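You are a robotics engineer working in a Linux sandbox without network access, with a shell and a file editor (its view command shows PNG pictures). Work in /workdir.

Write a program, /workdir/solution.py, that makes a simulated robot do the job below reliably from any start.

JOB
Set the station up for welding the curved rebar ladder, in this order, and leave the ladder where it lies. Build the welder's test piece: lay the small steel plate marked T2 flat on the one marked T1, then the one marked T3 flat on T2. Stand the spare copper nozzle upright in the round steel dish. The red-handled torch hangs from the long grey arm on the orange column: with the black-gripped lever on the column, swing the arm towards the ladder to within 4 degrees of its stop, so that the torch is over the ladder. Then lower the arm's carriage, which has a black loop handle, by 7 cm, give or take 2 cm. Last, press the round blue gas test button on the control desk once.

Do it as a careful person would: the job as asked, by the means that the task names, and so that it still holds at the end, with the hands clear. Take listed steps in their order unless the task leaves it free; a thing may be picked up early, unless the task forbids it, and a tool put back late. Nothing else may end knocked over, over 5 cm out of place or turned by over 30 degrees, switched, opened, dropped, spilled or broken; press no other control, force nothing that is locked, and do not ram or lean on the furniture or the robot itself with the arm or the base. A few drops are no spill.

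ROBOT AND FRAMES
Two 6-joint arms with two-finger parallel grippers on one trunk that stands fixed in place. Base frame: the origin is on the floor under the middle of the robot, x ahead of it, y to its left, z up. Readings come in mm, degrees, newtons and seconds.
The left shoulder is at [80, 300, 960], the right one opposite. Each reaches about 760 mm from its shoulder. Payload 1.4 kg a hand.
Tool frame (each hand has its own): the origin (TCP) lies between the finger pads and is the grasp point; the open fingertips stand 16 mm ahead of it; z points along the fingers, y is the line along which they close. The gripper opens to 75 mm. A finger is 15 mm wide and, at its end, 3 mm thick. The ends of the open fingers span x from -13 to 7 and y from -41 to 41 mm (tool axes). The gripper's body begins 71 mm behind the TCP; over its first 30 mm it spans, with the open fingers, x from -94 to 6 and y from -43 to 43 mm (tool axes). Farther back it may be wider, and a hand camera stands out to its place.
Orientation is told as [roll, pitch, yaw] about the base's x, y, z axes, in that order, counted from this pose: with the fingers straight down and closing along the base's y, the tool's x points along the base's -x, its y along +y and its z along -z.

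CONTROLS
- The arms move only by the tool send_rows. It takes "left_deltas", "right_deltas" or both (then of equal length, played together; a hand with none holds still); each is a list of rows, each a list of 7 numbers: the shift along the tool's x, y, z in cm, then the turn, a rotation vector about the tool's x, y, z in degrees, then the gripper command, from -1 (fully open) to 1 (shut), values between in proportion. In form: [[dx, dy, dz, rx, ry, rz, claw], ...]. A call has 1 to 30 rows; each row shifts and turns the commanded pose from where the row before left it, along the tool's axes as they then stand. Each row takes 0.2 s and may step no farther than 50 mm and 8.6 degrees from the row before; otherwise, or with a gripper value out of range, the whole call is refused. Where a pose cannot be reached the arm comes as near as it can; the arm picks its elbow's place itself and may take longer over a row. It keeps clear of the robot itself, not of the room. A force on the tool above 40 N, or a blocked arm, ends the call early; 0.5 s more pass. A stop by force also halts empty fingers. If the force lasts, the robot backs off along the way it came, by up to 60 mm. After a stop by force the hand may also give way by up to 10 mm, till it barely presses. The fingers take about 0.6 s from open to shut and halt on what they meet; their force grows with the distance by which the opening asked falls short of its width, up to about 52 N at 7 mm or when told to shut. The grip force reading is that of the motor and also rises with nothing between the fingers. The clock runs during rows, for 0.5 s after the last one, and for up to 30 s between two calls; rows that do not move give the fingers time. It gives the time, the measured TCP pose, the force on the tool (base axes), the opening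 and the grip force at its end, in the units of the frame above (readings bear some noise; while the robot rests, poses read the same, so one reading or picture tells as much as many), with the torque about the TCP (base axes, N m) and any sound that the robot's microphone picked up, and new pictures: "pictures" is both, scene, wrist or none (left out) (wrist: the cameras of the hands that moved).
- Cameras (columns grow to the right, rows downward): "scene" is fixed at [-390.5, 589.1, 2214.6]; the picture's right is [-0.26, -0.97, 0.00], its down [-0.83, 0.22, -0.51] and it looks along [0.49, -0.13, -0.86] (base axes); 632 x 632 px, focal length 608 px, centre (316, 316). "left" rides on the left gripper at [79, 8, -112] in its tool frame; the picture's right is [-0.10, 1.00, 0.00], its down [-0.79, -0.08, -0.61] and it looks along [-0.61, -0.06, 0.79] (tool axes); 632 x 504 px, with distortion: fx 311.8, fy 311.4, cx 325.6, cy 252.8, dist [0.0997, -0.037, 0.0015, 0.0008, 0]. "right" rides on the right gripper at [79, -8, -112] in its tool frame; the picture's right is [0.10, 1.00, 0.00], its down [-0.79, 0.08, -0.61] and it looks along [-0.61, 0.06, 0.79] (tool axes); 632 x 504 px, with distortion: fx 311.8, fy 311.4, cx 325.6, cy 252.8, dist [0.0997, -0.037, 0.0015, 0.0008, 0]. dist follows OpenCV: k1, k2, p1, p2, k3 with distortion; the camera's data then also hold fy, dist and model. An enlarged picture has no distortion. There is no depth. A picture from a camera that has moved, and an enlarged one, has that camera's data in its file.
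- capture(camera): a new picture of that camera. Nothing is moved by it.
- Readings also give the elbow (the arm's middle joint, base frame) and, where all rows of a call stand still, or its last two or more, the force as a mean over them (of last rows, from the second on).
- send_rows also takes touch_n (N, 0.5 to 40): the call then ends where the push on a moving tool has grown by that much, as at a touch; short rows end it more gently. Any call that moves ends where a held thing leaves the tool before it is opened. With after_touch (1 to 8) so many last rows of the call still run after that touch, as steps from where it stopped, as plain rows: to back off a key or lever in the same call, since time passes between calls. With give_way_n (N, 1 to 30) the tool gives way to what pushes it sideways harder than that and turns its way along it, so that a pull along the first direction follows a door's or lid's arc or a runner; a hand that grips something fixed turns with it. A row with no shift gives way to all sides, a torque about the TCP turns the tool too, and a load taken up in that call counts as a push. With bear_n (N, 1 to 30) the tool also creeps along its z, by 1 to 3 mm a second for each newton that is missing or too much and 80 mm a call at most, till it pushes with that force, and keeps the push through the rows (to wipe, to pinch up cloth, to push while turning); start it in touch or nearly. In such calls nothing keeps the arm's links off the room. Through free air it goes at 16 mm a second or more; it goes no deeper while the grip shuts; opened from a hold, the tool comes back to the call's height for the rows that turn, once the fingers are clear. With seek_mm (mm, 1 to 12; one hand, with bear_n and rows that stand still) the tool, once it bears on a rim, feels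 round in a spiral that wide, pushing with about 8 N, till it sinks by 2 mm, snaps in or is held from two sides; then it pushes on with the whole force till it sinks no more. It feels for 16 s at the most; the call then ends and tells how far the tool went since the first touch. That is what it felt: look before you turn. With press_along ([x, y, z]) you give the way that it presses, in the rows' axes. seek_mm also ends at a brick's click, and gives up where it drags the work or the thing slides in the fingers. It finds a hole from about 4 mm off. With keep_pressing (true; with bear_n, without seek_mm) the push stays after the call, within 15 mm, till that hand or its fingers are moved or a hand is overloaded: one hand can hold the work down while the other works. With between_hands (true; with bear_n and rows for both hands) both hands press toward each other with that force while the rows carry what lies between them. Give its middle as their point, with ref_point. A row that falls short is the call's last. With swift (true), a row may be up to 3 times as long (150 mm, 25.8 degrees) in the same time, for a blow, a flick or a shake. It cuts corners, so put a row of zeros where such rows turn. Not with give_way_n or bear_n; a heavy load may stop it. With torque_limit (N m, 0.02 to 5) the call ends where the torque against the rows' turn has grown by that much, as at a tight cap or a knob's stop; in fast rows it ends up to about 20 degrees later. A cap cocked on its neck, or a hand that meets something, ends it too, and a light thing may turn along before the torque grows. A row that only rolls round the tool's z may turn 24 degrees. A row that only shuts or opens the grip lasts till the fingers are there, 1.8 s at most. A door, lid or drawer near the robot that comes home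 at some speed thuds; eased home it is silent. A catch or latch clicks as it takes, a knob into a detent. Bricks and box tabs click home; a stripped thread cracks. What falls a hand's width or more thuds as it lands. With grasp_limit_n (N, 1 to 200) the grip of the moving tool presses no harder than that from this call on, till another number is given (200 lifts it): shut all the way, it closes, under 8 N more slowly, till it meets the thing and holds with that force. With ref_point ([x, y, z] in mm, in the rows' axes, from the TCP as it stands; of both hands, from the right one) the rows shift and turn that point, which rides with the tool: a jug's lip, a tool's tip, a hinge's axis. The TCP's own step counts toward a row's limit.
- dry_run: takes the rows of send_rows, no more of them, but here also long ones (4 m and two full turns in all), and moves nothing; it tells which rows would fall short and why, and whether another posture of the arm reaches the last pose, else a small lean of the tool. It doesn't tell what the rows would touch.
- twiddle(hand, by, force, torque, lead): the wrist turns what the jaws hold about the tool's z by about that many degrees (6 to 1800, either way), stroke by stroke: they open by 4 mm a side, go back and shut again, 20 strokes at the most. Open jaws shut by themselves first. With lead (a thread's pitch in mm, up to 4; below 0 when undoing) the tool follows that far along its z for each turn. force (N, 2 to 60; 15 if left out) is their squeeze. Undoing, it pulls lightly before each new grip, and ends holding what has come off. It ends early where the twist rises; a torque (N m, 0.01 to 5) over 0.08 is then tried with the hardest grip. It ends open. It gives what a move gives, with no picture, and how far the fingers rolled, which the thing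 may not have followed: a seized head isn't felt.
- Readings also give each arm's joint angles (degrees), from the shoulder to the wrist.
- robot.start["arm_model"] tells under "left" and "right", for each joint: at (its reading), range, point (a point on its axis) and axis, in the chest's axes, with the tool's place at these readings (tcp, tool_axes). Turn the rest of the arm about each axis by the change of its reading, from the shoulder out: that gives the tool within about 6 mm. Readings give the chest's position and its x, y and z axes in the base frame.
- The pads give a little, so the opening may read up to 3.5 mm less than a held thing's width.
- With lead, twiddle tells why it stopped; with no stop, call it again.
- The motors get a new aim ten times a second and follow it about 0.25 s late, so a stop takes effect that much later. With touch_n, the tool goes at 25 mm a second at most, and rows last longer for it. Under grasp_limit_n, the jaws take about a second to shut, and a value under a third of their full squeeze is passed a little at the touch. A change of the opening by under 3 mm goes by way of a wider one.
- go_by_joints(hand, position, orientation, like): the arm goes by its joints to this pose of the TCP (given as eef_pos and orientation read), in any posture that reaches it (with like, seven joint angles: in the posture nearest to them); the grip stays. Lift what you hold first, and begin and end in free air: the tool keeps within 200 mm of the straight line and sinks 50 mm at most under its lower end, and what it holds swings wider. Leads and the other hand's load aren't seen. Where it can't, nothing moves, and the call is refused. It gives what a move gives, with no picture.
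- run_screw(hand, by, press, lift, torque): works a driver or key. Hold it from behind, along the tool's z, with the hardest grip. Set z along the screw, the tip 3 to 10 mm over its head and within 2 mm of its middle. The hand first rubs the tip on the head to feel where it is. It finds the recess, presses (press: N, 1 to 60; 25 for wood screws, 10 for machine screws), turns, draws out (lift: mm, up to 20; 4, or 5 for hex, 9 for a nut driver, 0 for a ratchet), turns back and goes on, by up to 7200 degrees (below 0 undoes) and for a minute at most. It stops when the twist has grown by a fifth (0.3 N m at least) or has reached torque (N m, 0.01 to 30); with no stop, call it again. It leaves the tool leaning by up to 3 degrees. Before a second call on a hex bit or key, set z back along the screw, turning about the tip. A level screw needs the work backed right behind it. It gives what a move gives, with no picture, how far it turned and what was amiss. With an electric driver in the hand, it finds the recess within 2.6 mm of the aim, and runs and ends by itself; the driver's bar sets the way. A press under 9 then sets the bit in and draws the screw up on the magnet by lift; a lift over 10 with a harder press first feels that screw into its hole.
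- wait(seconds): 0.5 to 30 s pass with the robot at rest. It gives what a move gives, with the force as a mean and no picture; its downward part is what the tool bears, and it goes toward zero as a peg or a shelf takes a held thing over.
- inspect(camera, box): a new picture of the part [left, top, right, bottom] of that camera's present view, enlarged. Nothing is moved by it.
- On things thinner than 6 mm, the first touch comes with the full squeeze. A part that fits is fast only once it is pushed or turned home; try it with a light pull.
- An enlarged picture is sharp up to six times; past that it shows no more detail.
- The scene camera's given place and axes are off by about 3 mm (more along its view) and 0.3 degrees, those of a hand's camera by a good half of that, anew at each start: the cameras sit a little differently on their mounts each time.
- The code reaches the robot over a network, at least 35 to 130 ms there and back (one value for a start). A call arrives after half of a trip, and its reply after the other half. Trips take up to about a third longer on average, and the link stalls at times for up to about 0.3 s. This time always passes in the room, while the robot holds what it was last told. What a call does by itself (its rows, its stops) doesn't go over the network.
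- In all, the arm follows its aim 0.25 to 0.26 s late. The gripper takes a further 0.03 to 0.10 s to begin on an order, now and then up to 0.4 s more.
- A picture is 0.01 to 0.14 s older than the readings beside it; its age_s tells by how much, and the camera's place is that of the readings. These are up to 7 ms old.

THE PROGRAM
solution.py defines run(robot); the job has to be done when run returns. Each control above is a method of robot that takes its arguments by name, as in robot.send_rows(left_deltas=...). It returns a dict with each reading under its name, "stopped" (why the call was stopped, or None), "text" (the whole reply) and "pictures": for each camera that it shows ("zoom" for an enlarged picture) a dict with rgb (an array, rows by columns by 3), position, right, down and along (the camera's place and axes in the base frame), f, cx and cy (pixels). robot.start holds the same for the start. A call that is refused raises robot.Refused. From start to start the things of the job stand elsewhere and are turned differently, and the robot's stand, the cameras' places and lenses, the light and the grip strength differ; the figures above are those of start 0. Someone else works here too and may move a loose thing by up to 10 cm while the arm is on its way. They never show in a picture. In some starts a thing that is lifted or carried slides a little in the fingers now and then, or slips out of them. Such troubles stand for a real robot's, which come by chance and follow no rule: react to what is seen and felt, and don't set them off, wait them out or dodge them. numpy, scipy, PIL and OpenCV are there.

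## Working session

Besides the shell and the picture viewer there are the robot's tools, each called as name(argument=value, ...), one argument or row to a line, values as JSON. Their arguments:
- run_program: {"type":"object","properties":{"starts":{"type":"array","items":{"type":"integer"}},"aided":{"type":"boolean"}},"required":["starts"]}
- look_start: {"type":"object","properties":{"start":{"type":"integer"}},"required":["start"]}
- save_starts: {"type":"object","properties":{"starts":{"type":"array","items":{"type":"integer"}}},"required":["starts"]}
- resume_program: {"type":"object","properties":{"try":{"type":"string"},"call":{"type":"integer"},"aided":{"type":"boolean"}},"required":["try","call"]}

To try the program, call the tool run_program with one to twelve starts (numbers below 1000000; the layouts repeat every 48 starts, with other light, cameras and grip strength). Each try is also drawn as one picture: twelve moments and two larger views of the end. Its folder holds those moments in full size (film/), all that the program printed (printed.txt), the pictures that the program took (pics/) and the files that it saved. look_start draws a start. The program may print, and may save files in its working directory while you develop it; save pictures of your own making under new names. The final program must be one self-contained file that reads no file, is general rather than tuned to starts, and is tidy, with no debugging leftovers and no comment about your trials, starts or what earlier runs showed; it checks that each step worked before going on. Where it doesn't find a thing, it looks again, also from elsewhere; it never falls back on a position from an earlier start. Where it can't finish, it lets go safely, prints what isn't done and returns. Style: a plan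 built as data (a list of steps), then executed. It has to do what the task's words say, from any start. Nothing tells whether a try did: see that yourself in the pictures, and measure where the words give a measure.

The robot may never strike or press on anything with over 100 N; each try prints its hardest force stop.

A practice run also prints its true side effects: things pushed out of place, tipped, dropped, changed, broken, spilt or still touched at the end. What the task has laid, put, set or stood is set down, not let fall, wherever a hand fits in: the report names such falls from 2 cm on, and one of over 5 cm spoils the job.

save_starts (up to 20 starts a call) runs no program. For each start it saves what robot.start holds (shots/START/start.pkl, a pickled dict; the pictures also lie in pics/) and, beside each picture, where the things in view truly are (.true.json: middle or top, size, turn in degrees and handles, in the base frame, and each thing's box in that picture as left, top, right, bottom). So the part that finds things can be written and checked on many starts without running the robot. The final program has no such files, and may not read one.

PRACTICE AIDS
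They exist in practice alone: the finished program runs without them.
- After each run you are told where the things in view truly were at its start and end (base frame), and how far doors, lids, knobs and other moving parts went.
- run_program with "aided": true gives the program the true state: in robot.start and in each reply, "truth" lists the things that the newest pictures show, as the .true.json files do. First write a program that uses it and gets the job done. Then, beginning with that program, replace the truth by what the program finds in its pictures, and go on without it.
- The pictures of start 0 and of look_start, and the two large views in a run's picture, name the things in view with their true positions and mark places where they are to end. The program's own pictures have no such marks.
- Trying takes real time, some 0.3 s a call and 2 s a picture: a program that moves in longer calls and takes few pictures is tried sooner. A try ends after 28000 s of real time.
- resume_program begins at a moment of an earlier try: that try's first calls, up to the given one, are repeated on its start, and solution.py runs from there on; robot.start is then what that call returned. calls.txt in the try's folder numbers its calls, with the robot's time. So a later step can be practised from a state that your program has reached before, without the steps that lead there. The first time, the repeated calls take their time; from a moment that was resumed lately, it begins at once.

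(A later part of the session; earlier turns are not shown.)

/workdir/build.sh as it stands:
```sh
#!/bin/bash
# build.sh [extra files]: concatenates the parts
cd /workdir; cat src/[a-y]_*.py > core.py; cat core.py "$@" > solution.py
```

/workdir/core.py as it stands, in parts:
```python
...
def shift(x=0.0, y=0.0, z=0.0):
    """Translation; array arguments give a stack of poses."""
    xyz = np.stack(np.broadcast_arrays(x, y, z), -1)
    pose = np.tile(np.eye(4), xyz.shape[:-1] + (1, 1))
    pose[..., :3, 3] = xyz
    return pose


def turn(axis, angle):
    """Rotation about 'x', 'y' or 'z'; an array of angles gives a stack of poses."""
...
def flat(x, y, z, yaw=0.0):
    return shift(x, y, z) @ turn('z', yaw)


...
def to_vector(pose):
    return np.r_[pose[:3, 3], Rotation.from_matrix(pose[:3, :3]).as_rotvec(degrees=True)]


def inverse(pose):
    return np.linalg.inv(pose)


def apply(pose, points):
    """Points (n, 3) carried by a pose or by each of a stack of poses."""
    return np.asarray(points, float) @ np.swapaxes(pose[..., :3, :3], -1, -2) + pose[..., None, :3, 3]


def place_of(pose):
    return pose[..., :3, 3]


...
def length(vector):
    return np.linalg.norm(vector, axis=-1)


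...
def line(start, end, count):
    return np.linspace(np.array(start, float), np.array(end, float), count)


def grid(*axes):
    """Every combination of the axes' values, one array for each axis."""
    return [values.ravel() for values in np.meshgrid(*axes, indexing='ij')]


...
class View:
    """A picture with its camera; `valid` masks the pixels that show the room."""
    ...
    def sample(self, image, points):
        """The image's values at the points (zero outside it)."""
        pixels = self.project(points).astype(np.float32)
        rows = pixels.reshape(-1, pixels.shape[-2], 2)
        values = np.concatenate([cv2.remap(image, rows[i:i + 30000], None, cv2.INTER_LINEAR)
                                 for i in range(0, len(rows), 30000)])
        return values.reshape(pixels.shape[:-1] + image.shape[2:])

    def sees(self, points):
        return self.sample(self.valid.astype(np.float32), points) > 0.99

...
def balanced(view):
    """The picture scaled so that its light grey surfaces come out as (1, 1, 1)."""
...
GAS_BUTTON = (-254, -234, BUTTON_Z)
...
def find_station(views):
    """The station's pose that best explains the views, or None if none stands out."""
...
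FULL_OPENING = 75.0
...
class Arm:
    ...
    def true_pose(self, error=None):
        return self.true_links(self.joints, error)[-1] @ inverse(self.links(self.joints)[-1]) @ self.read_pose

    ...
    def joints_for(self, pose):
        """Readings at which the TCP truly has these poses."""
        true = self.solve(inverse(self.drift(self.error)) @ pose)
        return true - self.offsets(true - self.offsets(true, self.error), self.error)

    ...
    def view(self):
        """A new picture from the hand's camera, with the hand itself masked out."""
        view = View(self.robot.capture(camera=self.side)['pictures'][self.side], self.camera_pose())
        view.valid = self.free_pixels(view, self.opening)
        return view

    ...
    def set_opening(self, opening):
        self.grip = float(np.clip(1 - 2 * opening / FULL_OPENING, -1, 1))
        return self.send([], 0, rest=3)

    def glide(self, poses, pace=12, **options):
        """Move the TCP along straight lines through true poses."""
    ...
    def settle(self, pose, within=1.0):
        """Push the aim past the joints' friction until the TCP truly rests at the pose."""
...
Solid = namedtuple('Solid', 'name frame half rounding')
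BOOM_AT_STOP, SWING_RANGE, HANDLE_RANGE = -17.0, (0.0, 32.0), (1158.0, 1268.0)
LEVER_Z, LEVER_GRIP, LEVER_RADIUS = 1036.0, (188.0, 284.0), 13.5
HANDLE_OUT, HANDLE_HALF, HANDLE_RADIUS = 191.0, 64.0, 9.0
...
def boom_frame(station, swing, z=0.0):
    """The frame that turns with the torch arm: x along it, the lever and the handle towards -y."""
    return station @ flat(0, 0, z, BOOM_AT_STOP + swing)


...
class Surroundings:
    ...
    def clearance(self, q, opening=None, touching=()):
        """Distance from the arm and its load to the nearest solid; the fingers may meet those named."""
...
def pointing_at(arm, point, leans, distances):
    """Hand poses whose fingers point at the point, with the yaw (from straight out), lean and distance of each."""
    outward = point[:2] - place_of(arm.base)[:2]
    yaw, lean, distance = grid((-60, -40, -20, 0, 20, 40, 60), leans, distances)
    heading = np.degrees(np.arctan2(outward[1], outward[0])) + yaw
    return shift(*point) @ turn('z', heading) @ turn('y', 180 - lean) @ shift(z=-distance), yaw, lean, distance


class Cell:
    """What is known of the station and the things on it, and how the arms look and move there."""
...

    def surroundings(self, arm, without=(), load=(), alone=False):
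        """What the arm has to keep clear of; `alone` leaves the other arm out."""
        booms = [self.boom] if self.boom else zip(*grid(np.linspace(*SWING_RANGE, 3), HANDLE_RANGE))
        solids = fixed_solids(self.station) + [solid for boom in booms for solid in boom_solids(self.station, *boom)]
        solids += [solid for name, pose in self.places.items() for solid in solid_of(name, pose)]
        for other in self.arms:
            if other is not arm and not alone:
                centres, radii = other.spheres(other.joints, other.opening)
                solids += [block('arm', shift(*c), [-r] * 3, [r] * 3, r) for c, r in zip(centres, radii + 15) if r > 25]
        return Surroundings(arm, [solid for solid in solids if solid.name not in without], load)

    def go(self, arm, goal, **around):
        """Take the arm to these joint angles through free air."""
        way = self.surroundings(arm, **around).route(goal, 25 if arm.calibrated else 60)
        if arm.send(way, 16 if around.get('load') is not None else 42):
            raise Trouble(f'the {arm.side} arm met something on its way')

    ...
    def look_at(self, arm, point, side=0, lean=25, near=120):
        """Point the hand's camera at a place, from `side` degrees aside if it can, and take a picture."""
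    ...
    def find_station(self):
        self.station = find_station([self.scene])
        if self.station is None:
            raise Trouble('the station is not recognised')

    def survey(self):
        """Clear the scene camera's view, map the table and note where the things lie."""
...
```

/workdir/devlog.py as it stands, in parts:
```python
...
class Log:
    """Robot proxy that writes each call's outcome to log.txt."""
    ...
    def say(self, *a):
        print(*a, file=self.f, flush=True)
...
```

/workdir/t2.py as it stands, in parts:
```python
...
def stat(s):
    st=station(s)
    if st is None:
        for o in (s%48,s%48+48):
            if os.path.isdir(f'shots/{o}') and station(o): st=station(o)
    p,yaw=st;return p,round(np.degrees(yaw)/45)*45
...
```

```bash
cd /workdir; cut -c1-220 runs/010_start1/log.txt | head -45
```

```text
#1 t=6.9 left rows=25 pos=[200.9, 414.6, 1096.8] F=[0.5, -1.0, 1.9] w=75.1 g=0.1 stop=None  left joints allow a turn about the tool's z of: [140.0, -140.0]
#2 t=10.9 right rows=17 pos=[305.3, -505.6, 1065.1] F=[-0.1, 1.5, -3.3] w=75.0 g=0.1 stop=None  right joints allow a turn about the tool's z of: [120.0, -120.0]
#3 inspect {'camera': 'scene', 'box': [490, 126, 627, 263]}
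#4 inspect {'camera': 'scene', 'box': [413, 138, 558, 283]}
#5 inspect {'camera': 'scene', 'box': [335, 151, 487, 303]}
#6 inspect {'camera': 'scene', 'box': [257, 166, 413, 321]}
#7 inspect {'camera': 'scene', 'box': [180, 182, 337, 339]}
#8 inspect {'camera': 'scene', 'box': [466, 60, 595, 189]}
#9 inspect {'camera': 'scene', 'box': [392, 71, 529, 207]}
#10 inspect {'camera': 'scene', 'box': [318, 83, 460, 225]}
#11 inspect {'camera': 'scene', 'box': [243, 96, 389, 242]}
#12 inspect {'camera': 'scene', 'box': [168, 112, 315, 258]}
#13 t=14.5 right rows=1 pos=[305.2, -505.8, 1065.4] F=[-0.5, 0.7, -1.5] w=75.0 g=0.1 stop=None  right joints allow a turn about the tool's z of: [120.0, -120.0]
#14 t=21.2 left rows=29 pos=[590.2, 103.5, 990.6] F=[-8.6, 2.2, -2.2] w=75.1 g=0.1 stop=None  left joints allow a turn about the tool's z of: [120.0, -120.0]
#15 capture {'camera': 'left'}
look steel test coupon left True lag [ 2.1  0.6 -3.2 -0.1  0.4 -0.4]
#16 t=28.7 left rows=29 pos=[201.4, 415.1, 1095.3] F=[0.6, 0.3, 2.1] w=75.1 g=0.0 stop=None  left joints allow a turn about the tool's z of: [140.0, -140.0]
#17 t=34.6 right rows=26 pos=[520.9, -98.6, 1002.7] F=[-9.8, -4.6, -3.9] w=75.0 g=0.1 stop=None  right joints allow a turn about the tool's z of: [120.0, -120.0]
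#18 capture {'camera': 'right'}
look steel test coupon right True lag [ 5.2  1.3 -2.9 -0.   0.4  0.1]
#19 t=36.7 left rows=1 pos=[201.0, 415.2, 1095.0] F=[0.7, 0.5, 2.3] w=75.1 g=0.0 stop=None  left joints allow a turn about the tool's z of: [140.0, -140.0]
#20 t=38.8 right rows=7 pos=[525.0, -221.1, 1017.2] F=[1.8, -0.1, 1.9] w=75.0 g=0.1 stop=None  right joints allow a turn about the tool's z of: [120.0, -120.0]
#21 capture {'camera': 'right'}
look steel test coupon right True lag [-0.2  3.  -2.9 -0.  -0.4 -0.3]
#22 t=40.4 left rows=1 pos=[200.9, 415.2, 1094.9] F=[0.2, 1.4, 0.8] w=75.1 g=0.1 stop=None  left joints allow a turn about the tool's z of: [140.0, -140.0]
#23 t=43.8 right rows=13 pos=[585.4, -443.7, 1035.2] F=[-5.0, 2.2, -3.0] w=75.0 g=0.1 stop=None  right joints allow a turn about the tool's z of: [120.0, -120.0]
#24 capture {'camera': 'right'}
look copper gas nozzle right True lag [ 0.3  3.  -0.9 -0.1  0.1 -0.2]
#25 t=48.7 right rows=17 pos=[567.0, -472.0, 1018.0] F=[6.2, -1.9, 2.4] w=75.0 g=0.1 stop=None  right joints allow a turn about the tool's z of: [140.0, -100.0]
#26 capture {'camera': 'right'}
look copper gas nozzle right True lag [ 4.3  0.8  5.4 -0.1  1.2  0.5]
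#27 t=50.3 left rows=1 pos=[200.5, 415.2, 1094.7] F=[1.2, -0.8, 1.0] w=75.1 g=0.1 stop=None  left joints allow a turn about the tool's z of: [140.0, -140.0]
#28 t=53.4 right rows=12 pos=[529.6, -350.9, 1036.2] F=[-11.0, 1.4, -6.4] w=75.0 g=0.0 stop=None  right joints allow a turn about the tool's z of: [120.0, -120.0]
#29 capture {'camera': 'right'}
look steel parts dish right True lag [-1.5 -1.9 -2.8 -0.3 -0.4 -0.1]
#30 t=57.1 right rows=9 pos=[530.2, -363.0, 1035.3] F=[3.3, 0.6, 2.2] w=75.0 g=0.0 stop=None  right joints allow a turn about the tool's z of: [140.0, -90.0]
#31 capture {'camera': 'right'}
look steel parts dish right True lag [-1.2  1.8 -2.9  0.1 -0.3 -0.1]
```

View /workdir/runs/010_start1/film.png

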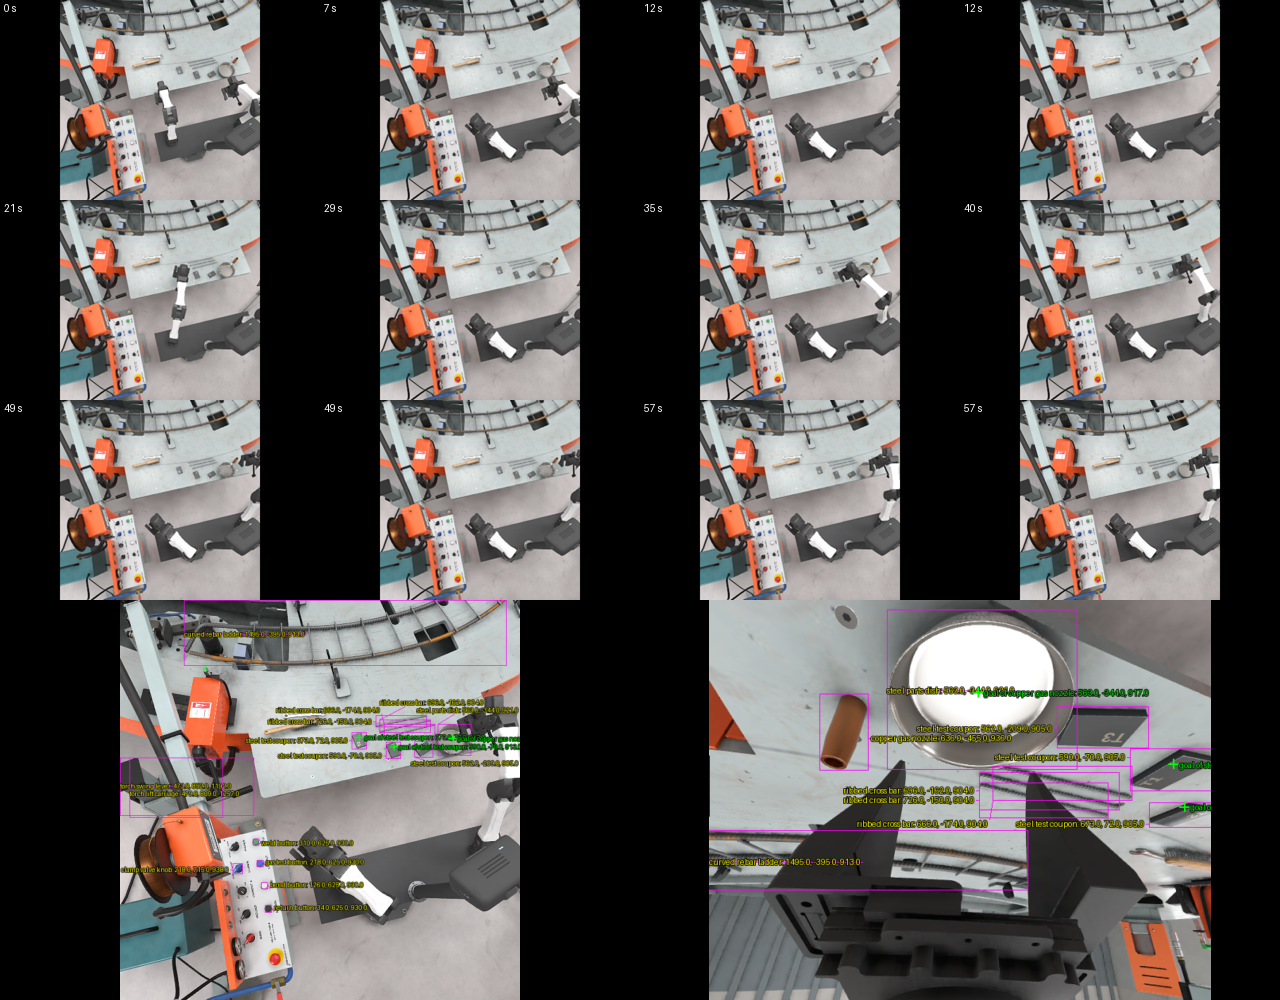

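```bash
cd /workdir && python3 - <<'E'
p='/workdir/src/f_cell.py';s=open(p).read()
s=s.replace('''    def surroundings(self, arm, without=(), load=(), alone=False):
        """What the arm has to keep clear of; `alone` leaves the other arm out."""
        booms = [self.boom] if self.boom else zip(*grid(np.linspace(*SWING_RANGE, 3), HANDLE_RANGE))
''','''    def surroundings(self, arm, without=(), load=(), alone=False, boom=None):
        """What the arm has to keep clear of; `alone` leaves the other arm out."""
        boom = boom or self.boom
        booms = [boom] if boom else zip(*grid(np.linspace(*SWING_RANGE, 3), HANDLE_RANGE))
''')
open(p,'w').write(s)
p='/workdir/src/e_room.py';s=open(p).read()
s=s.replace('''BOOM_AT_STOP,''','''Boom = namedtuple('Boom', 'swing handle_z')
BOOM_AT_STOP,''',1)
open(p,'w').write(s)
E
cat > src/i_controls.py <<'E'


# ---------------------------------------------------------------- the lever, the carriage and the button

def lever_frame(station, boom):
    """The middle of the lever's grip, x along it."""
    return boom_frame(station, boom.swing, LEVER_Z) @ flat(0, -np.mean(LEVER_GRIP), 0, -90)


def handle_frame(station, boom):
    """The middle of the loop handle's bar, x along it."""
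    return boom_frame(station, boom.swing, boom.handle_z) @ shift(y=-HANDLE_OUT)


def dark_bar(view, frames, half, radius):
    """For each frame: how clearly a dark bar lies along its x, from 0 to 1."""
    axis = apply(frames, line((-half, 0, 0), (half, 0, 0), 9))
    aside = np.cross(frames[:, None, :3, 0], axis - view.eye)
    aside /= length(aside)[..., None]
    image = np.log(balanced(view).max(2) + 0.1)
    left, inner_left, inner_right, right = (view.sample(image, axis + aside * radius * part)
                                            for part in (-1.45, -0.6, 0.6, 1.45))
    contrast = sum(np.tanh(step / 0.5) for step in (left - inner_left, right - inner_right)) / 2
    return (contrast * view.sees(axis) * (inner_left + inner_right < 2 * np.log(0.6))).mean(-1)


def peak_of(values, scores):
    """The value in the middle of the scores' peak, or None if there is no clear one."""
    best = scores.argmax()
    parts, _ = ndimage.label(scores > 0.8 * scores[best])
    if scores[best] < 0.5 or parts.max() > 1:
        return None
    return np.average(values, weights=parts * (scores - 0.8 * scores[best]))


def read_swing(station, view):
    swings = np.arange(SWING_RANGE[0] - 6, SWING_RANGE[1] + 6, 0.25)
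    return peak_of(swings, dark_bar(view, lever_frame(station, Boom(swings, 0)), 36, LEVER_RADIUS))


def read_handle(station, view, swing):
    heights = np.arange(HANDLE_RANGE[0] - 20, HANDLE_RANGE[1] + 20)
    return peak_of(heights, dark_bar(view, handle_frame(station, Boom(swing, heights)), 50, HANDLE_RADIUS))


def plan_bar_grip(cell, arm, name, frame_at, booms):
    """The best grip (tool in the bar's frame) for taking a bar through these states, and its cost."""
    spin, tilt, flip, along = grid(range(0, 360, 15), range(-75, 76, 15), (0, 180), (-25, 0, 25))
    grips = shift(along) @ turn('x', spin) @ turn('y', tilt) @ turn('z', flip) @ shift(z=4)
    frames = np.array([frame_at(cell.station, boom) for boom in booms])
    slack = arm.slack(arm.joints_for(frames[:, None] @ grips)).min(0)
    keep = slack > 2
    if not keep.any():
        return None, np.inf
    grips, clear = grips[keep], 40
    for frame, boom in ((frames[0], booms[0]), (frames[-1], booms[-1])):
        around = cell.surroundings(arm, alone=True, boom=boom)
        q = arm.joints_for(frame @ grips @ shift(z=[0, -25, -55])[:, None])
        clear = np.minimum(clear, around.clearance(q, FULL_OPENING, touching=[name]).min(0))
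    pull = place_of(inverse(frames[0]) @ frames[1])
    by_friction = 1 - abs(grips[:, :3, 1] @ pull) / length(pull)
    cost = 10 * by_friction + abs(tilt[keep]) / 6 + abs(along[keep]) / 8 - clear - np.minimum(slack[keep], 12)
    cost = np.where(clear > 8, cost, np.inf)
    return grips[cost.argmin()], cost.min()
E
./build.sh; cat > t13.py <<'E'
from core import *
import pickle,time
from t2 import stat
class Rb: pass
seen=set()
for s in range(36):
    p,yaw=stat(s)
    if (tuple(p),yaw) in seen: continue
    seen.add((tuple(p),yaw))
    rb=Rb();rb.start=pickle.load(open(f'shots/{s}/start.pkl','rb'))
    c=Cell(rb);c.station=flat(*p,0,yaw)
    for name,fr,booms in (('lever',lever_frame,[Boom(v,1258) for v in np.linspace(25,-6,5)]),('handle',handle_frame,[Boom(0,z) for z in np.linspace(1258,1170,4)])):
        for arm in c.arms:
            t=time.time();g,cost=plan_bar_grip(c,arm,name,fr,booms)
            if np.isfinite(cost):
                P=fr(c.station,booms[0])@g
                print(s,p,name,arm.side,round(cost,1),'z',P[:3,2].round(2),'y',P[:3,1].round(2),arm.joints_for(P).round(),round(time.time()-t,1))
for s in (9,13,7,65):
    S,zs,st=pickle.load(open(f'runs/008_start{s}/z.pkl','rb'));v=View(zs[0])
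    print(s,read_swing(S,v),read_handle(S,v,25))
o=[]
for s in range(36):
    st=pickle.load(open(f'shots/{s}/start.pkl','rb'));v=View(st['pictures']['scene']);S=find_station([v])
    a,b=read_swing(S,v),read_handle(S,v,25);o.append(f"{s}:{a and round(a,1)},{b and round(b)}")
print(' '.join(o))
E
python3 t13.py
```

```text
0 [272. 959.] lever left -35.9 z [ 0.15  0.53 -0.84] y [-0.96 -0.13 -0.26] [-59.  23.  68.  56.  98.  41.] 0.2
0 [272. 959.] handle left -40.9 z [ 0.29  0.96 -0.  ] y [-0.  0.  1.] [-60.   1.  95.  -6. 103. -90.] 0.2
1 [472. 859.] lever left -41.0 z [ 0.64  0.35 -0.68] y [-0.7  -0.1  -0.71] [-43.  28.  72.  33.  79.  65.] 0.1
1 [472. 859.] handle left -40.9 z [ 0.29  0.96 -0.  ] y [-0.  0.  1.] [-28.  18.  75.  -3. 135. -90.] 0.2
4 [422. 909.] lever left -39.0 z [ 0.79  0.37 -0.48] y [-0.5  -0.07 -0.87] [-55.  23.  90.   9.  64.  66.] 0.2
4 [422. 909.] handle left -40.9 z [ 0.29  0.96 -0.  ] y [-0.  0.  1.] [-38.  15.  79.  -4. 125. -90.] 0.3
5 [871. 203.] lever left -33.3 z [ 0.9  -0.35 -0.25] y [-0.21  0.16 -0.97] [22. 57. 49. -1. 90. 86.] 0.1
5 [871. 203.] lever right -22.5 z [0.97 0.15 0.18] y [-0.21  0.16  0.97] [ 24.  58.  68. -47. 105.  76.] 0.1
5 [871. 203.] handle left -36.3 z [ 0.97  0.22 -0.  ] y [-0. -0. -1.] [ 21.  45.  32.  13. 124.  90.] 0.1
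9 [835. 238.] lever left -39.9 z [ 0.69 -0.52 -0.5 ] y [-0.4   0.3  -0.87] [16. 58. 33. 31. 72. 79.] 0.1
9 [835. 238.] lever right -23.5 z [ 0.63  0.73 -0.25] y [-0.77  0.58 -0.26] [ 24.  56.  41.   9.  66. -22.] 0.1
9 [835. 238.] handle left -40.5 z [ 0.88  0.47 -0.  ] y [-0. -0. -1.] [ 25.  42.  39.  10. 143.  90.] 0.1
16 [871. 274.] lever left -35.2 z [ 0.82 -0.3  -0.48] y [-0.4   0.3  -0.87] [15. 60. 29. 30. 86. 79.] 0.1
16 [871. 274.] lever right -20.7 z [0.44 0.88 0.18] y [-0.56  0.43 -0.71] [ 23.  75.  31. -30.  50. -37.] 0.0
16 [871. 274.] handle left -39.0 z [ 0.88  0.47 -0.  ] y [-0. -0. -1.] [ 18.  42.  37.  10. 136.  90.] 0.1
23 [622. 809.] lever left -39.9 z [ 0.86  0.12 -0.5 ] y [-0.5  -0.07 -0.87] [-31.  48.  52.  23.  70.  78.] 0.1
23 [622. 809.] handle left -40.5 z [ 0.29  0.96 -0.  ] y [-0. -0. -1.] [-22.  32.  55.   3. 141.  90.] 0.2
28 [272. 859.] lever left -36.2 z [-0.07  0.5  -0.87] y [-0.99 -0.14  0.  ] [-45.  16.  76.  69. 113.  49.] 0.1
28 [272. 859.] handle left -40.9 z [ 0.29  0.96 -0.  ] y [-0.  0.  1.] [-49. -17. 110.  -3. 114. -90.] 0.2
9 None 1258.5736318628965
13 25.3954492522888 1257.6453990308223
7 24.581757369929452 1256.4084857391028
65 None 1249.661878501285
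0:25.5,None 1:25.0,None 2:25.4,1259 3:24.4,1250 4:24.8,None 5:24.9,1265 6:24.6,None 7:24.5,1256 8:24.8,1261 9:24.7,1259 10:25.6,1245 11:24.9,1257 12:24.6,1257 13:25.4,1257 14:25.8,1261 15:25.3,1259 16:24.9,1261 17:25.5,1258 18:25.8,1262 19:24.4,1259 20:24.9,1261 21:25.2,1258 22:26.0,1261 23:27.1,1278 24:24.6,1255 25:24.7,1248 26:24.1,1260 27:24.8,1275 28:24.7,None 29:24.9,1257 30:25.4,1263 31:24.8,1261 32:25.6,1259 33:25.0,1256 34:24.5,1259 35:24.9,1257
```

```bash
cd /workdir && cat > dev_head.py <<'E'
import sys, os, pickle, time
sys.path.insert(0, '/workdir')
from core import *
import core
from devlog import Log
E
cat > e3.py <<'E'

def run(robot):
    robot = Log(robot); say = robot.say
    cell = Cell(robot)
    cell.find_station()
    tiles = cell.survey()
    pickle.dump((cell.station, tiles, robot.start.get('truth')), open('tiles.pkl', 'wb'))
    arm = cell.arms[0]
    S = cell.station
    for p in ((150, -600, 900), (120, -400, 900)):
        cell.look_at(arm, apply(S, [p])[0], near=200); say('cal', arm.calibrated)
    cell.boom = Boom(25, 1258)
    views = []
    def part(name):
        return [(t.get('now')) for t in robot.last.get('truth', []) if name in t['name']]
    def look(point, leans):
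        poses, yaws, ln, d = pointing_at(arm, point, leans, range(120, 420, 30))
        q = arm.joints_for(poses)
        ok = (cell.surroundings(arm).clearance(q) > 35) & (arm.slack(q) > 4)
        cost = abs(d - 180) + 3 * abs(ln - leans[0]) + abs(yaws)
        cell.go(arm, q[np.where(ok, cost, np.inf).argmin()])
        v = arm.view(); views.append(v); return v
    v = look(place_of(lever_frame(S, cell.boom)), (10, 25, 40, 55)); say('swing', read_swing(S, v), part('lever'))
    booms = [Boom(x, 1258) for x in np.linspace(25, -6, 5)]
    g, cost = plan_bar_grip(cell, arm, 'lever', lever_frame, booms)
    P = lever_frame(S, cell.boom) @ g
    cell.go(arm, arm.joints_for(P @ shift(z=-55)))
    arm.glide([P]); arm.settle(P, 2); views.append(arm.view())
    arm.set_opening(0)
    say('after grip', to_vector(inverse(P) @ arm.true_pose()).round(1))
    for x in (23, 21, 19, 16, 13, 10, 7, 4, 2, 0, -1.5, -3, -4.5, -6):
        stop = arm.glide([lever_frame(S, Boom(x, 1258)) @ g], pace=6)
        b = place_of(inverse(S) @ arm.true_pose() @ inverse(g))
        say('cmd', x, 'at', round(np.degrees(np.arctan2(b[1], b[0])) + 107, 1), b.round())
        if stop: break
    now = np.degrees(np.arctan2(b[1], b[0])) + 107
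    arm.glide([lever_frame(S, Boom(now, 1258)) @ g], pace=6)
    arm.set_opening(75)
    cell.boom = Boom(0, 1258)
    arm.glide([lever_frame(S, Boom(now, 1258)) @ g @ shift(z=-55)])
    v = look(place_of(lever_frame(S, cell.boom)), (10, 25, 40, 55)); say('swing', read_swing(S, v), part('lever'))
    v = look(place_of(handle_frame(S, cell.boom)), (80, 65, 95, 110)); say('handle', read_handle(S, v, 0), part('carriage'))
    booms = [Boom(0, x) for x in np.linspace(1258, 1160, 5)]
    g, cost = plan_bar_grip(cell, arm, 'handle', handle_frame, booms)
    P = handle_frame(S, cell.boom) @ g
    cell.go(arm, arm.joints_for(P @ shift(z=-55)))
    arm.glide([P]); arm.settle(P, 2); views.append(arm.view())
    arm.set_opening(0)
    say('after grip', to_vector(inverse(P) @ arm.true_pose()).round(1))
    for x in range(1248, 1120, -10):
        stop = arm.glide([handle_frame(S, Boom(0, x)) @ g], pace=6)
        b = place_of(inverse(S) @ arm.true_pose() @ inverse(g))
        say('cmd', x, 'at', b.round(1))
        if stop or b[2] < 1192: break
    arm.glide([handle_frame(S, Boom(0, b[2])) @ g], pace=6)
    say('relaxed', place_of(inverse(S) @ arm.true_pose() @ inverse(g)).round(1))
    arm.set_opening(75)
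    cell.boom = Boom(0, b[2])
    arm.glide([handle_frame(S, cell.boom) @ g @ shift(z=-55)])
    v = look(place_of(handle_frame(S, cell.boom)), (80, 65, 95, 110)); say('handle', read_handle(S, v, 0), part('carriage'))
    B = apply(S, [GAS_BUTTON])[0]
    v = look(B, (10, 0, 25))
    arm.set_opening(0)
    poses, yaws, ln, d = pointing_at(arm, B, (0, 10, 20, 30), [0])
    poses = poses @ shift(-1, 0, -16)
    q = arm.joints_for(poses)
    clear = np.minimum(cell.surroundings(arm).clearance(q, touching=['desk']), 30) + np.minimum(arm.slack(q), 15) - ln / 5 - abs(yaws) / 20
    P = poses[clear.argmax()]
    cell.go(arm, arm.joints_for(shift(z=35) @ P)); arm.glide([shift(z=12) @ P]); arm.settle(shift(z=12) @ P)
    views.append(arm.view())
    for dz in range(6, -31, -3):
        arm.glide([shift(z=dz) @ P], pace=3)
        say('cmd', dz, (place_of(arm.true_pose()) - place_of(P)).round(1))
        if place_of(arm.true_pose())[2] - place_of(P)[2] > dz + 14: break
    arm.glide([shift(z=40) @ P])
    pickle.dump((S, views), open('views.pkl', 'wb'))
E
cat > mk.sh <<'E'
#!/bin/bash
# mk.sh file: development build
cd /workdir; cat src/[a-y]_*.py > core.py; cat dev_head.py "$@" > solution.py; python3 -c "import core"
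E
chmod +x mk.sh; ./mk.sh e3.py
```

```text
(no output)
```

run_program(
  starts=[1,5],
  aided=true,
)

```text
start 1: the program ran to its end; ended at 139 s after 97 calls; force stops 0; side effects: none; picture: runs/011_start1/film.png
truly, at the start (base frame, mm): steel test coupon middle [673.0, 72.0, 905.0], turned 5.0 degrees; steel test coupon middle [590.0, -70.0, 905.0], turned -174.0 degrees; steel test coupon middle [562.0, -209.0, 905.0], turned -70.0 degrees; copper gas nozzle middle [636.0, -455.0, 936.0], turned 126.0 degrees; steel parts dish middle [563.0, -344.0, 921.0], turned -2.0 degrees; torch swing lever middle [473.0, 852.0, 1192.0], turned to 25.0 degrees (shut 0.0, open 32.0); torch lift carriage middle [479.0, 809.0, 1257.0], slid to 90.0 (shut -8.0, open 100.0); gas test button middle [218.0, 625.0, 930.0], slid to -0.0 (shut 0.0, open 5.0); curved rebar ladder middle [1495.0, -395.0, 913.0], turned 180.0 degrees; weld button middle [310.0, 625.0, 930.0], slid to -0.0 (shut 0.0, open 5.0); ribbed cross bar middle [666.0, -174.0, 904.0], turned -88.0 degrees; wire brush middle [805.0, 360.0, 920.0], turned -87.0 degrees; ribbed cross bar middle [696.0, -162.0, 904.0], turned -89.0 degrees; bend button middle [126.0, 625.0, 930.0], slid to -0.0 (shut 0.0, open 5.0); pusher valve knob middle [310.0, 715.0, 938.0], turned to 0.0 degrees (shut 0.0, open 76.0); ribbed cross bar middle [726.0, -150.0, 904.0], turned -91.0 degrees
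truly, at the end (base frame, mm): steel test coupon middle [673.0, 72.0, 905.0], turned 5.0 degrees; steel test coupon middle [590.0, -70.0, 905.0], turned -174.0 degrees; steel test coupon middle [562.0, -209.0, 905.0], turned -70.0 degrees; copper gas nozzle middle [636.0, -455.0, 936.0], turned 126.0 degrees; steel parts dish middle [563.0, -344.0, 921.0], turned -2.0 degrees; torch swing lever middle [470.0, 853.0, 1192.0], turned to 0.4 degrees (shut 0.0, open 32.0); torch lift carriage middle [458.0, 810.0, 1216.0], slid to 48.4 (shut -8.0, open 100.0); gas test button middle [218.0, 625.0, 930.0], slid to -0.0 (shut 0.0, open 5.0); curved rebar ladder middle [1495.0, -395.0, 913.0], turned 180.0 degrees; bend button middle [126.0, 625.0, 930.0], slid to -0.0 (shut 0.0, open 5.0); clamp valve knob middle [218.0, 715.0, 938.0], turned to 0.0 degrees (shut 0.0, open 76.0); weld button middle [310.0, 625.0, 930.0], slid to -0.0 (shut 0.0, open 5.0); current dial middle [126.0, 715.0, 941.0], turned to 0.0 degrees (shut 0.0, open 240.0); pusher valve knob middle [310.0, 715.0, 938.0], turned to 0.0 degrees (shut 0.0, open 76.0); return button middle [34.0, 625.0, 930.0], slid to -0.0 (shut 0.0, open 5.0); welder switch middle [34.0, 715.0, 938.0], turned to 0.0 degrees (shut 0.0, open 76.0)
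truly, parts that move: torch swing lever turns from 0 (shut) to 32 (open) degrees: 25 at the start, 0.4 to 25 on the way, 0.4 at the end; torch lift carriage slides from -8 (shut) to 100 (open) mm: 90 at the start, 48.4 to 90 on the way, 48.4 at the end; gas test button slides from 0 (shut) to 5 (open) mm: -0 at the start, -0 to 5 on the way, -0 at the end; weld button slides from 0 (shut) to 5 (open) mm: -0 at the start, -0 to -0 on the way, -0 at the end; bend button slides from 0 (shut) to 5 (open) mm: -0 at the start, -0 to -0 on the way, -0 at the end; pusher valve knob turns from 0 (shut) to 76 (open) degrees: 0 at the start, 0 to 0 on the way, 0 at the end; return button slides from 0 (shut) to 5 (open) mm: -0 at the start, -0 to -0 on the way, -0 at the end; clamp valve knob turns from 0 (shut) to 76 (open) degrees: 0 at the start, 0 to 0 on the way, 0 at the end

start 5: the program crashed; ended at 29 s after 17 calls; force stops 0; side effects: none; picture: runs/011_start5/film.png
truly, at the start (base frame, mm): steel test coupon middle [621.0, -338.0, 905.0], turned -134.0 degrees; steel test coupon middle [416.0, -401.0, 905.0], turned -82.0 degrees; steel test coupon middle [290.0, -571.0, 905.0], turned -61.0 degrees; copper gas nozzle middle [29.0, -790.0, 936.0], turned -113.0 degrees; steel parts dish middle [256.0, -870.0, 921.0], turned -46.0 degrees; torch swing lever middle [867.0, 197.0, 1192.0], turned to 25.0 degrees (shut 0.0, open 32.0); torch lift carriage middle [840.0, 162.0, 1257.0], slid to 90.0 (shut -8.0, open 100.0); gas test button middle [525.0, 217.0, 930.0], slid to -0.0 (shut 0.0, open 5.0); curved rebar ladder middle [707.0, -1407.0, 913.0], turned 135.0 degrees; return button middle [395.0, 347.0, 930.0], slid to -0.0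 (shut 0.0, open 5.0); welder switch middle [459.0, 411.0, 938.0], turned to 0.0 degrees (shut 0.0, open 76.0); emergency stop button middle [269.0, 481.0, 960.0], slid to 0.0 (shut 0.0, open 7.0); current dial middle [524.0, 346.0, 941.0], turned to 0.0 degrees (shut 0.0, open 240.0); main switch middle [394.0, 476.0, 938.0], turned to 0.0 degrees (shut 0.0, open 76.0); clamp valve knob middle [589.0, 281.0, 938.0], turned to 0.0 degrees (shut 0.0, open 76.0); weld button middle [590.0, 152.0, 930.0], slid to -0.0 (shut 0.0, open 5.0)
truly, at the end (base frame, mm): steel test coupon middle [621.0, -338.0, 905.0], turned -134.0 degrees; steel test coupon middle [416.0, -401.0, 905.0], turned -82.0 degrees; steel test coupon middle [290.0, -571.0, 905.0], turned -61.0 degrees; copper gas nozzle middle [29.0, -790.0, 936.0], turned -113.0 degrees; steel parts dish middle [256.0, -870.0, 921.0], turned -46.0 degrees; torch swing lever middle [867.0, 197.0, 1192.0], turned to 25.0 degrees (shut 0.0, open 32.0); torch lift carriage middle [840.0, 162.0, 1257.0], slid to 90.0 (shut -8.0, open 100.0); gas test button middle [525.0, 217.0, 930.0], slid to -0.0 (shut 0.0, open 5.0); curved rebar ladder middle [707.0, -1407.0, 913.0], turned 135.0 degrees; weld button middle [590.0, 152.0, 930.0], slid to -0.0 (shut 0.0, open 5.0); pusher valve knob middle [654.0, 216.0, 938.0], turned to 0.0 degrees (shut 0.0, open 76.0); clamp valve knob middle [589.0, 281.0, 938.0], turned to 0.0 degrees (shut 0.0, open 76.0); bend button middle [460.0, 282.0, 930.0], slid to -0.0 (shut 0.0, open 5.0); wire brush middle [753.0, -385.0, 920.0], turned -132.0 degrees; current dial middle [524.0, 346.0, 941.0], turned to 0.0 degrees (shut 0.0, open 240.0); ribbed cross bar middle [450.0, -675.0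, 904.0], turned -133.0 degrees
truly, parts that move: torch swing lever turns from 0 (shut) to 32 (open) degrees: 25 at the start, 25 to 25 on the way, 25 at the end; torch lift carriage slides from -8 (shut) to 100 (open) mm: 90 at the start, 90 to 90 on the way, 90 at the end; gas test button slides from 0 (shut) to 5 (open) mm: -0 at the start, -0 to -0 on the way, -0 at the end; return button slides from 0 (shut) to 5 (open) mm: -0 at the start, -0 to -0 on the way, -0 at the end; welder switch turns from 0 (shut) to 76 (open) degrees: 0 at the start, 0 to 0 on the way, 0 at the end; emergency stop button slides from 0 (shut) to 7 (open) mm: 0 at the start, 0 to 0 on the way, 0 at the end; current dial turns from 0 (shut) to 240 (open) degrees: 0 at the start, 0 to 0 on the way, 0 at the end; main switch turns from 0 (shut) to 76 (open) degrees: 0 at the start, 0 to 0 on the way, 0 at the end
Traceback (most recent call last):
  File "solution.py", line 28, in run
    v = look(place_of(lever_frame(S, cell.boom)), (10, 25, 40, 55)); say('swing', read_swing(S, v), part('lever'))
  File "solution.py", line 26, in look
    cell.go(arm, q[np.where(ok, cost, np.inf).argmin()])
    ~~~~~~~^^^^^^^^^^^^^^^^^^^^^^^^^^^^^^^^^^^^^^^^^^^^^
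  File "/workdir/core.py", line 928, in go
    way = self.surroundings(arm, **around).route(goal, 25 if arm.calibrated else 60)
  File "/workdir/core.py", line 859, in route
    if self.clearance(self.leg(start, goal)).min() >= min(room, least + 1):
                      ~~~~~~~~^^^^^^^^^^^^^
  File "/workdir/core.py", line 833, in leg
    return line(start, end, int(abs(end - start).max() / 2.5) + 2)[1:]
                            ~~~^^^^^^^^^^^^^^^^^^^^^^^^^^^^^^
ValueError: cannot convert float NaN to integer
```

```bash
cd /workdir; sed -n '13,200p' runs/011_start1/log.txt | sed -e 's/left joints allow.*\]//' -e 's/ stop=None//' -e 's/ left rows/ rows/' | cut -c1-200
```

```text
#13 t=18.7 rows=21 pos=[485.6, 271.2, 1072.2] F=[-0.2, 1.0, -0.4] w=75.1 g=0.1  
#14 capture {'camera': 'left'}
cal True
#15 t=22.6 rows=9 pos=[480.1, 426.4, 1076.1] F=[5.7, 0.5, 4.6] w=75.1 g=0.1  
#16 capture {'camera': 'left'}
cal True
#17 t=25.8 rows=9 pos=[389.1, 542.1, 1146.4] F=[2.4, 1.6, 3.8] w=75.1 g=0.0  
#18 capture {'camera': 'left'}
swing 23.358670274730716 [25.0]
#19 t=32.0 rows=26 pos=[465.3, 618.9, 1082.7] F=[-3.6, -5.4, -3.3] w=75.1 g=0.0  
#20 t=33.6 rows=5 pos=[497.9, 639.3, 1045.8] F=[-3.7, -3.5, -1.9] w=75.1 g=0.1  
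#21 t=34.5 rows=1 pos=[504.2, 640.1, 1047.4] F=[-6.9, -6.5, -3.3] w=75.1 g=0.0  
#22 capture {'camera': 'left'}
#23 t=36.3 rows=3 pos=[506.4, 640.8, 1050.1] F=[-2.7, -1.8, -0.3] w=27.8 g=54.7  
after grip [ 0.1 -5.4 -0.5  0.8  0.   0.2]
#24 t=37.4 rows=2 pos=[504.0, 642.7, 1049.8] F=[2.6, -1.6, -0.1] w=27.8 g=54.3  
cmd 23 at 25.4 [  34. -232. 1040.]
#25 t=38.5 rows=2 pos=[503.3, 642.8, 1050.6] F=[9.9, 6.2, 2.0] w=27.5 g=55.2  
cmd 21 at 25.2 [  34. -231. 1040.]
#26 t=39.6 rows=2 pos=[501.8, 643.4, 1050.2] F=[8.8, -0.4, -0.2] w=27.7 g=55.7  
cmd 19 at 25.0 [  32. -231. 1040.]
#27 t=40.9 rows=3 pos=[491.6, 641.9, 1050.8] F=[16.0, 10.1, 3.3] w=27.7 g=55.1  
cmd 16 at 22.5 [  22. -232. 1040.]
#28 t=42.2 rows=3 pos=[479.8, 641.5, 1050.1] F=[12.0, 3.8, 3.4] w=27.7 g=54.9  
cmd 13 at 19.6 [  11. -232. 1040.]
#29 t=43.4 rows=3 pos=[467.8, 641.4, 1050.1] F=[11.5, 2.5, 0.6] w=27.7 g=55.4  
cmd 10 at 16.7 [-1.00e+00 -2.32e+02  1.04e+03]
#30 t=44.7 rows=3 pos=[454.3, 642.1, 1049.6] F=[8.7, -2.3, 1.1] w=27.7 g=54.7  
cmd 7 at 13.4 [ -14. -231. 1039.]
#31 t=45.9 rows=3 pos=[441.5, 643.2, 1050.0] F=[10.0, -1.0, 0.2] w=27.7 g=55.4  
cmd 4 at 10.3 [ -27. -230. 1040.]
#32 t=47.0 rows=2 pos=[434.7, 644.2, 1049.6] F=[7.8, -5.4, -0.1] w=27.7 g=55.2  
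cmd 2 at 8.6 [ -34. -229. 1040.]
#33 t=48.0 rows=2 pos=[427.2, 645.6, 1049.5] F=[9.0, -4.6, 0.4] w=27.8 g=55.1  
cmd 0 at 6.8 [ -41. -228. 1040.]
#34 t=49.1 rows=2 pos=[421.0, 646.9, 1049.6] F=[9.9, -2.8, 0.3] w=27.8 g=55.2  
cmd -1.5 at 5.2 [ -47. -227. 1040.]
#35 t=50.1 rows=2 pos=[414.5, 648.8, 1049.5] F=[10.4, -4.2, -1.2] w=27.8 g=54.9  
cmd -3 at 3.6 [ -54. -225. 1040.]
#36 t=51.2 rows=2 pos=[409.2, 650.3, 1049.4] F=[8.3, -4.1, 0.0] w=27.8 g=54.7  
cmd -4.5 at 2.2 [ -59. -223. 1041.]
#37 t=52.2 rows=2 pos=[403.9, 651.8, 1049.2] F=[9.0, -4.0, -0.6] w=27.8 g=54.7  
cmd -6 at 0.9 [ -64. -222. 1041.]
#38 t=53.9 rows=5 pos=[408.4, 648.4, 1048.5] F=[-2.8, -1.1, 0.8] w=27.5 g=55.0  
#39 t=55.5 rows=3 pos=[407.6, 649.2, 1044.9] F=[-1.5, 2.5, 0.7] w=74.9 g=0.1  
#40 t=57.2 rows=5 pos=[368.3, 648.1, 1073.2] F=[0.9, 0.3, -3.0] w=74.9 g=0.2  
#41 t=61.1 rows=16 pos=[329.4, 564.7, 1179.1] F=[-0.2, 1.5, -1.9] w=74.9 g=0.1  
#42 capture {'camera': 'left'}
swing 1.3717726553410212 [0.4]
#43 t=65.2 rows=16 pos=[298.3, 549.5, 1305.8] F=[2.1, 0.5, 3.7] w=74.9 g=0.0  
#44 capture {'camera': 'left'}
handle 1253.122854469889 [89.5]
#45 t=72.2 rows=30 pos=[398.0, 639.4, 1281.0] F=[-1.5, 0.8, 1.0] w=74.9 g=0.1  
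#46 t=74.2 rows=7 pos=[423.1, 631.5, 1267.4] F=[2.0, 1.4, 2.7] w=74.9 g=0.1  
#47 t=75.8 rows=5 pos=[438.0, 681.9, 1267.7] F=[-7.6, -6.2, -6.4] w=74.9 g=0.0  
#48 t=76.7 rows=1 pos=[436.1, 683.9, 1267.8] F=[-1.0, -2.1, -0.6] w=74.9 g=0.1  
#49 t=77.5 rows=1 pos=[436.6, 685.7, 1261.6] F=[4.4, 1.7, 2.7] w=74.9 g=0.0  
#50 t=78.5 rows=1 pos=[435.8, 686.3, 1261.5] F=[5.2, 1.8, 2.0] w=74.9 g=0.2  
#51 t=79.3 rows=1 pos=[435.7, 686.6, 1260.7] F=[0.6, -0.3, -0.3] w=74.9 g=0.1  
#52 t=80.1 rows=1 pos=[436.7, 685.5, 1260.9] F=[-1.8, 0.1, -3.1] w=74.9 g=0.1  
#53 t=81.0 rows=1 pos=[434.3, 685.6, 1262.7] F=[2.7, 0.9, -1.4] w=74.9 g=0.0  
#54 capture {'camera': 'left'}
#55 t=82.8 rows=3 pos=[434.1, 685.3, 1264.3] F=[1.3, 0.3, 0.4] w=15.5 g=54.7  
after grip [ 0.7 -0.  -0.1 -0.1 -0.  -0.1]
#56 t=83.9 rows=2 pos=[433.7, 685.1, 1264.4] F=[7.4, 4.9, 4.7] w=15.5 g=55.5  
cmd 1248 at [ -56.8 -182.4 1257.5]
#57 t=85.0 rows=2 pos=[433.8, 684.9, 1264.2] F=[7.1, 4.8, 5.6] w=15.5 g=54.7  
cmd 1238 at [ -56.5 -182.3 1257. ]
#58 t=86.1 rows=2 pos=[434.5, 683.5, 1264.3] F=[9.2, 8.2, 9.0] w=15.5 g=54.8  
cmd 1228 at [ -55.5 -183.1 1256.8]
#59 t=87.2 rows=2 pos=[434.4, 683.4, 1264.2] F=[8.6, 7.8, 9.8] w=15.5 g=54.6  
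cmd 1218 at [ -55.4 -182.8 1256.4]
#60 t=88.2 rows=2 pos=[434.2, 683.4, 1263.9] F=[8.3, 8.5, 10.3] w=15.5 g=54.8  
cmd 1208 at [ -55.4 -182.5 1255.8]
#61 t=89.2 rows=2 pos=[433.9, 683.4, 1264.1] F=[10.4, 10.3, 11.8] w=15.6 g=54.7  
cmd 1198 at [ -55.3 -182.1 1255.6]
#62 t=90.3 rows=2 pos=[433.7, 683.3, 1260.7] F=[9.9, 10.0, 12.2] w=15.6 g=55.0  
cmd 1188 at [ -55.5 -182.  1252. ]
#63 t=91.3 rows=2 pos=[433.7, 683.2, 1255.3] F=[8.7, 11.2, 12.5] w=15.6 g=55.1  
cmd 1178 at [ -55.4 -181.9 1246.5]
#64 t=92.4 rows=2 pos=[433.4, 683.3, 1250.6] F=[7.6, 9.6, 13.3] w=15.6 g=54.9  
cmd 1168 at [ -55.7 -181.8 1241.8]
#65 t=93.4 rows=2 pos=[433.4, 682.9, 1244.7] F=[7.0, 10.5, 13.7] w=15.6 g=55.5  
cmd 1158 at [ -55.5 -182.  1235.9]
#66 t=94.5 rows=2 pos=[433.2, 683.1, 1237.6] F=[5.9, 10.9, 13.4] w=15.6 g=54.7  
cmd 1148 at [ -55.7 -181.8 1228.8]
#67 t=95.6 rows=2 pos=[433.3, 683.3, 1230.4] F=[6.1, 9.1, 12.9] w=15.6 g=55.1  
cmd 1138 at [ -55.5 -181.5 1221.5]
#68 t=96.6 rows=2 pos=[433.2, 683.3, 1222.6] F=[3.1, 8.4, 14.0] w=15.6 g=54.9  
cmd 1128 at [ -55.6 -181.6 1213.8]
#69 t=100.3 rows=15 pos=[434.6, 685.5, 1223.4] F=[-3.6, -1.7, -1.4] w=15.3 g=55.0  
relaxed [ -55.9 -181.7 1216.6]
#70 t=101.9 rows=3 pos=[431.7, 686.0, 1223.5] F=[-0.9, 0.3, -1.1] w=74.6 g=0.0  
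#71 t=103.5 rows=5 pos=[417.5, 634.4, 1221.5] F=[7.5, 2.6, 2.0] w=74.6 g=0.1  
#72 t=110.2 rows=30 pos=[314.6, 587.6, 1257.5] F=[0.2, -0.9, -1.9] w=74.6 g=0.0  
#73 t=112.3 rows=7 pos=[292.1, 547.5, 1263.7] F=[2.1, 0.4, 2.9] w=74.6 g=0.1  
#74 capture {'camera': 'left'}
handle 1211.0158646522686 [48.4]
#75 t=117.2 rows=20 pos=[184.4, 567.6, 1107.5] F=[0.6, -1.4, -1.7] w=74.6 g=0.1  
#76 capture {'camera': 'left'}
#77 t=119.0 rows=3 pos=[184.9, 567.5, 1107.4] F=[0.5, -2.0, -1.2] w=0.2 g=42.5  
#78 t=121.8 rows=10 pos=[213.1, 636.1, 994.8] F=[-2.4, -7.0, -3.8] w=0.2 g=42.8  
#79 t=122.8 rows=2 pos=[214.1, 638.9, 973.3] F=[1.1, 2.6, 2.3] w=0.2 g=42.4  
#80 t=123.7 rows=1 pos=[215.1, 638.8, 969.4] F=[-0.9, -2.0, 0.0] w=0.2 g=42.3  
#81 t=124.5 rows=1 pos=[215.5, 638.9, 965.5] F=[-2.2, -5.3, -1.2] w=0.2 g=42.5  
#82 t=125.4 rows=1 pos=[215.4, 639.0, 965.4] F=[-1.7, -4.5, -2.1] w=0.2 g=42.5  
#83 t=126.2 rows=1 pos=[215.3, 639.1, 965.5] F=[-1.7, -1.9, -0.6] w=0.2 g=42.7  
#84 t=127.1 rows=1 pos=[215.6, 639.7, 965.5] F=[0.0, 1.8, 0.3] w=0.2 g=42.4  
#85 t=127.9 rows=1 pos=[215.3, 639.7, 965.5] F=[-0.8, -1.8, -0.9] w=0.2 g=42.3  
#86 t=128.9 rows=1 pos=[215.2, 639.8, 965.8] F=[-0.4, 0.4, -1.9] w=0.2 g=42.7  
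#87 capture {'camera': 'left'}
#88 t=130.1 rows=2 pos=[214.6, 640.2, 962.1] F=[1.5, 4.7, 2.3] w=0.2 g=42.6  
cmd 6 [-0.5  0.6  7.5]
#89 t=131.0 rows=1 pos=[214.6, 640.2, 960.1] F=[2.1, 3.2, 2.4] w=0.2 g=42.1  
cmd 3 [-0.6  0.6  5.5]
#90 t=131.8 rows=1 pos=[214.9, 640.4, 958.0] F=[2.5, 4.8, 2.3] w=0.2 g=42.5  
cmd 0 [-0.2  0.7  3.4]
#91 t=132.6 rows=1 pos=[214.4, 640.6, 956.0] F=[2.1, 5.3, 4.6] w=0.2 g=41.9  
cmd -3 [-0.7  0.9  1.4]
#92 t=133.5 rows=1 pos=[215.1, 640.1, 956.1] F=[1.5, 3.2, 4.9] w=0.2 g=42.6   | heard: click
cmd -6 [-0.1  0.4  1.3]
#93 t=134.3 rows=1 pos=[214.9, 640.1, 954.7] F=[0.8, 2.1, 5.7] w=0.2 g=41.8  
cmd -9 [-0.3  0.4 -0. ]
#94 t=135.2 rows=1 pos=[214.8, 640.2, 953.3] F=[2.7, 3.2, 6.0] w=0.2 g=42.2  
cmd -12 [-0.4  0.5 -1.4]
#95 t=136.0 rows=1 pos=[214.7, 640.3, 952.8] F=[1.9, 5.1, 8.7] w=0.2 g=42.0  
cmd -15 [-0.5  0.6 -2. ]
#96 t=136.9 rows=1 pos=[214.6, 640.0, 952.9] F=[2.0, 2.7, 9.2] w=0.2 g=42.4  
cmd -18 [-0.6  0.3 -2. ]
#97 t=138.5 rows=5 pos=[213.6, 636.1, 999.3] F=[-1.6, -4.7, -3.0] w=0.2 g=42.5  
```

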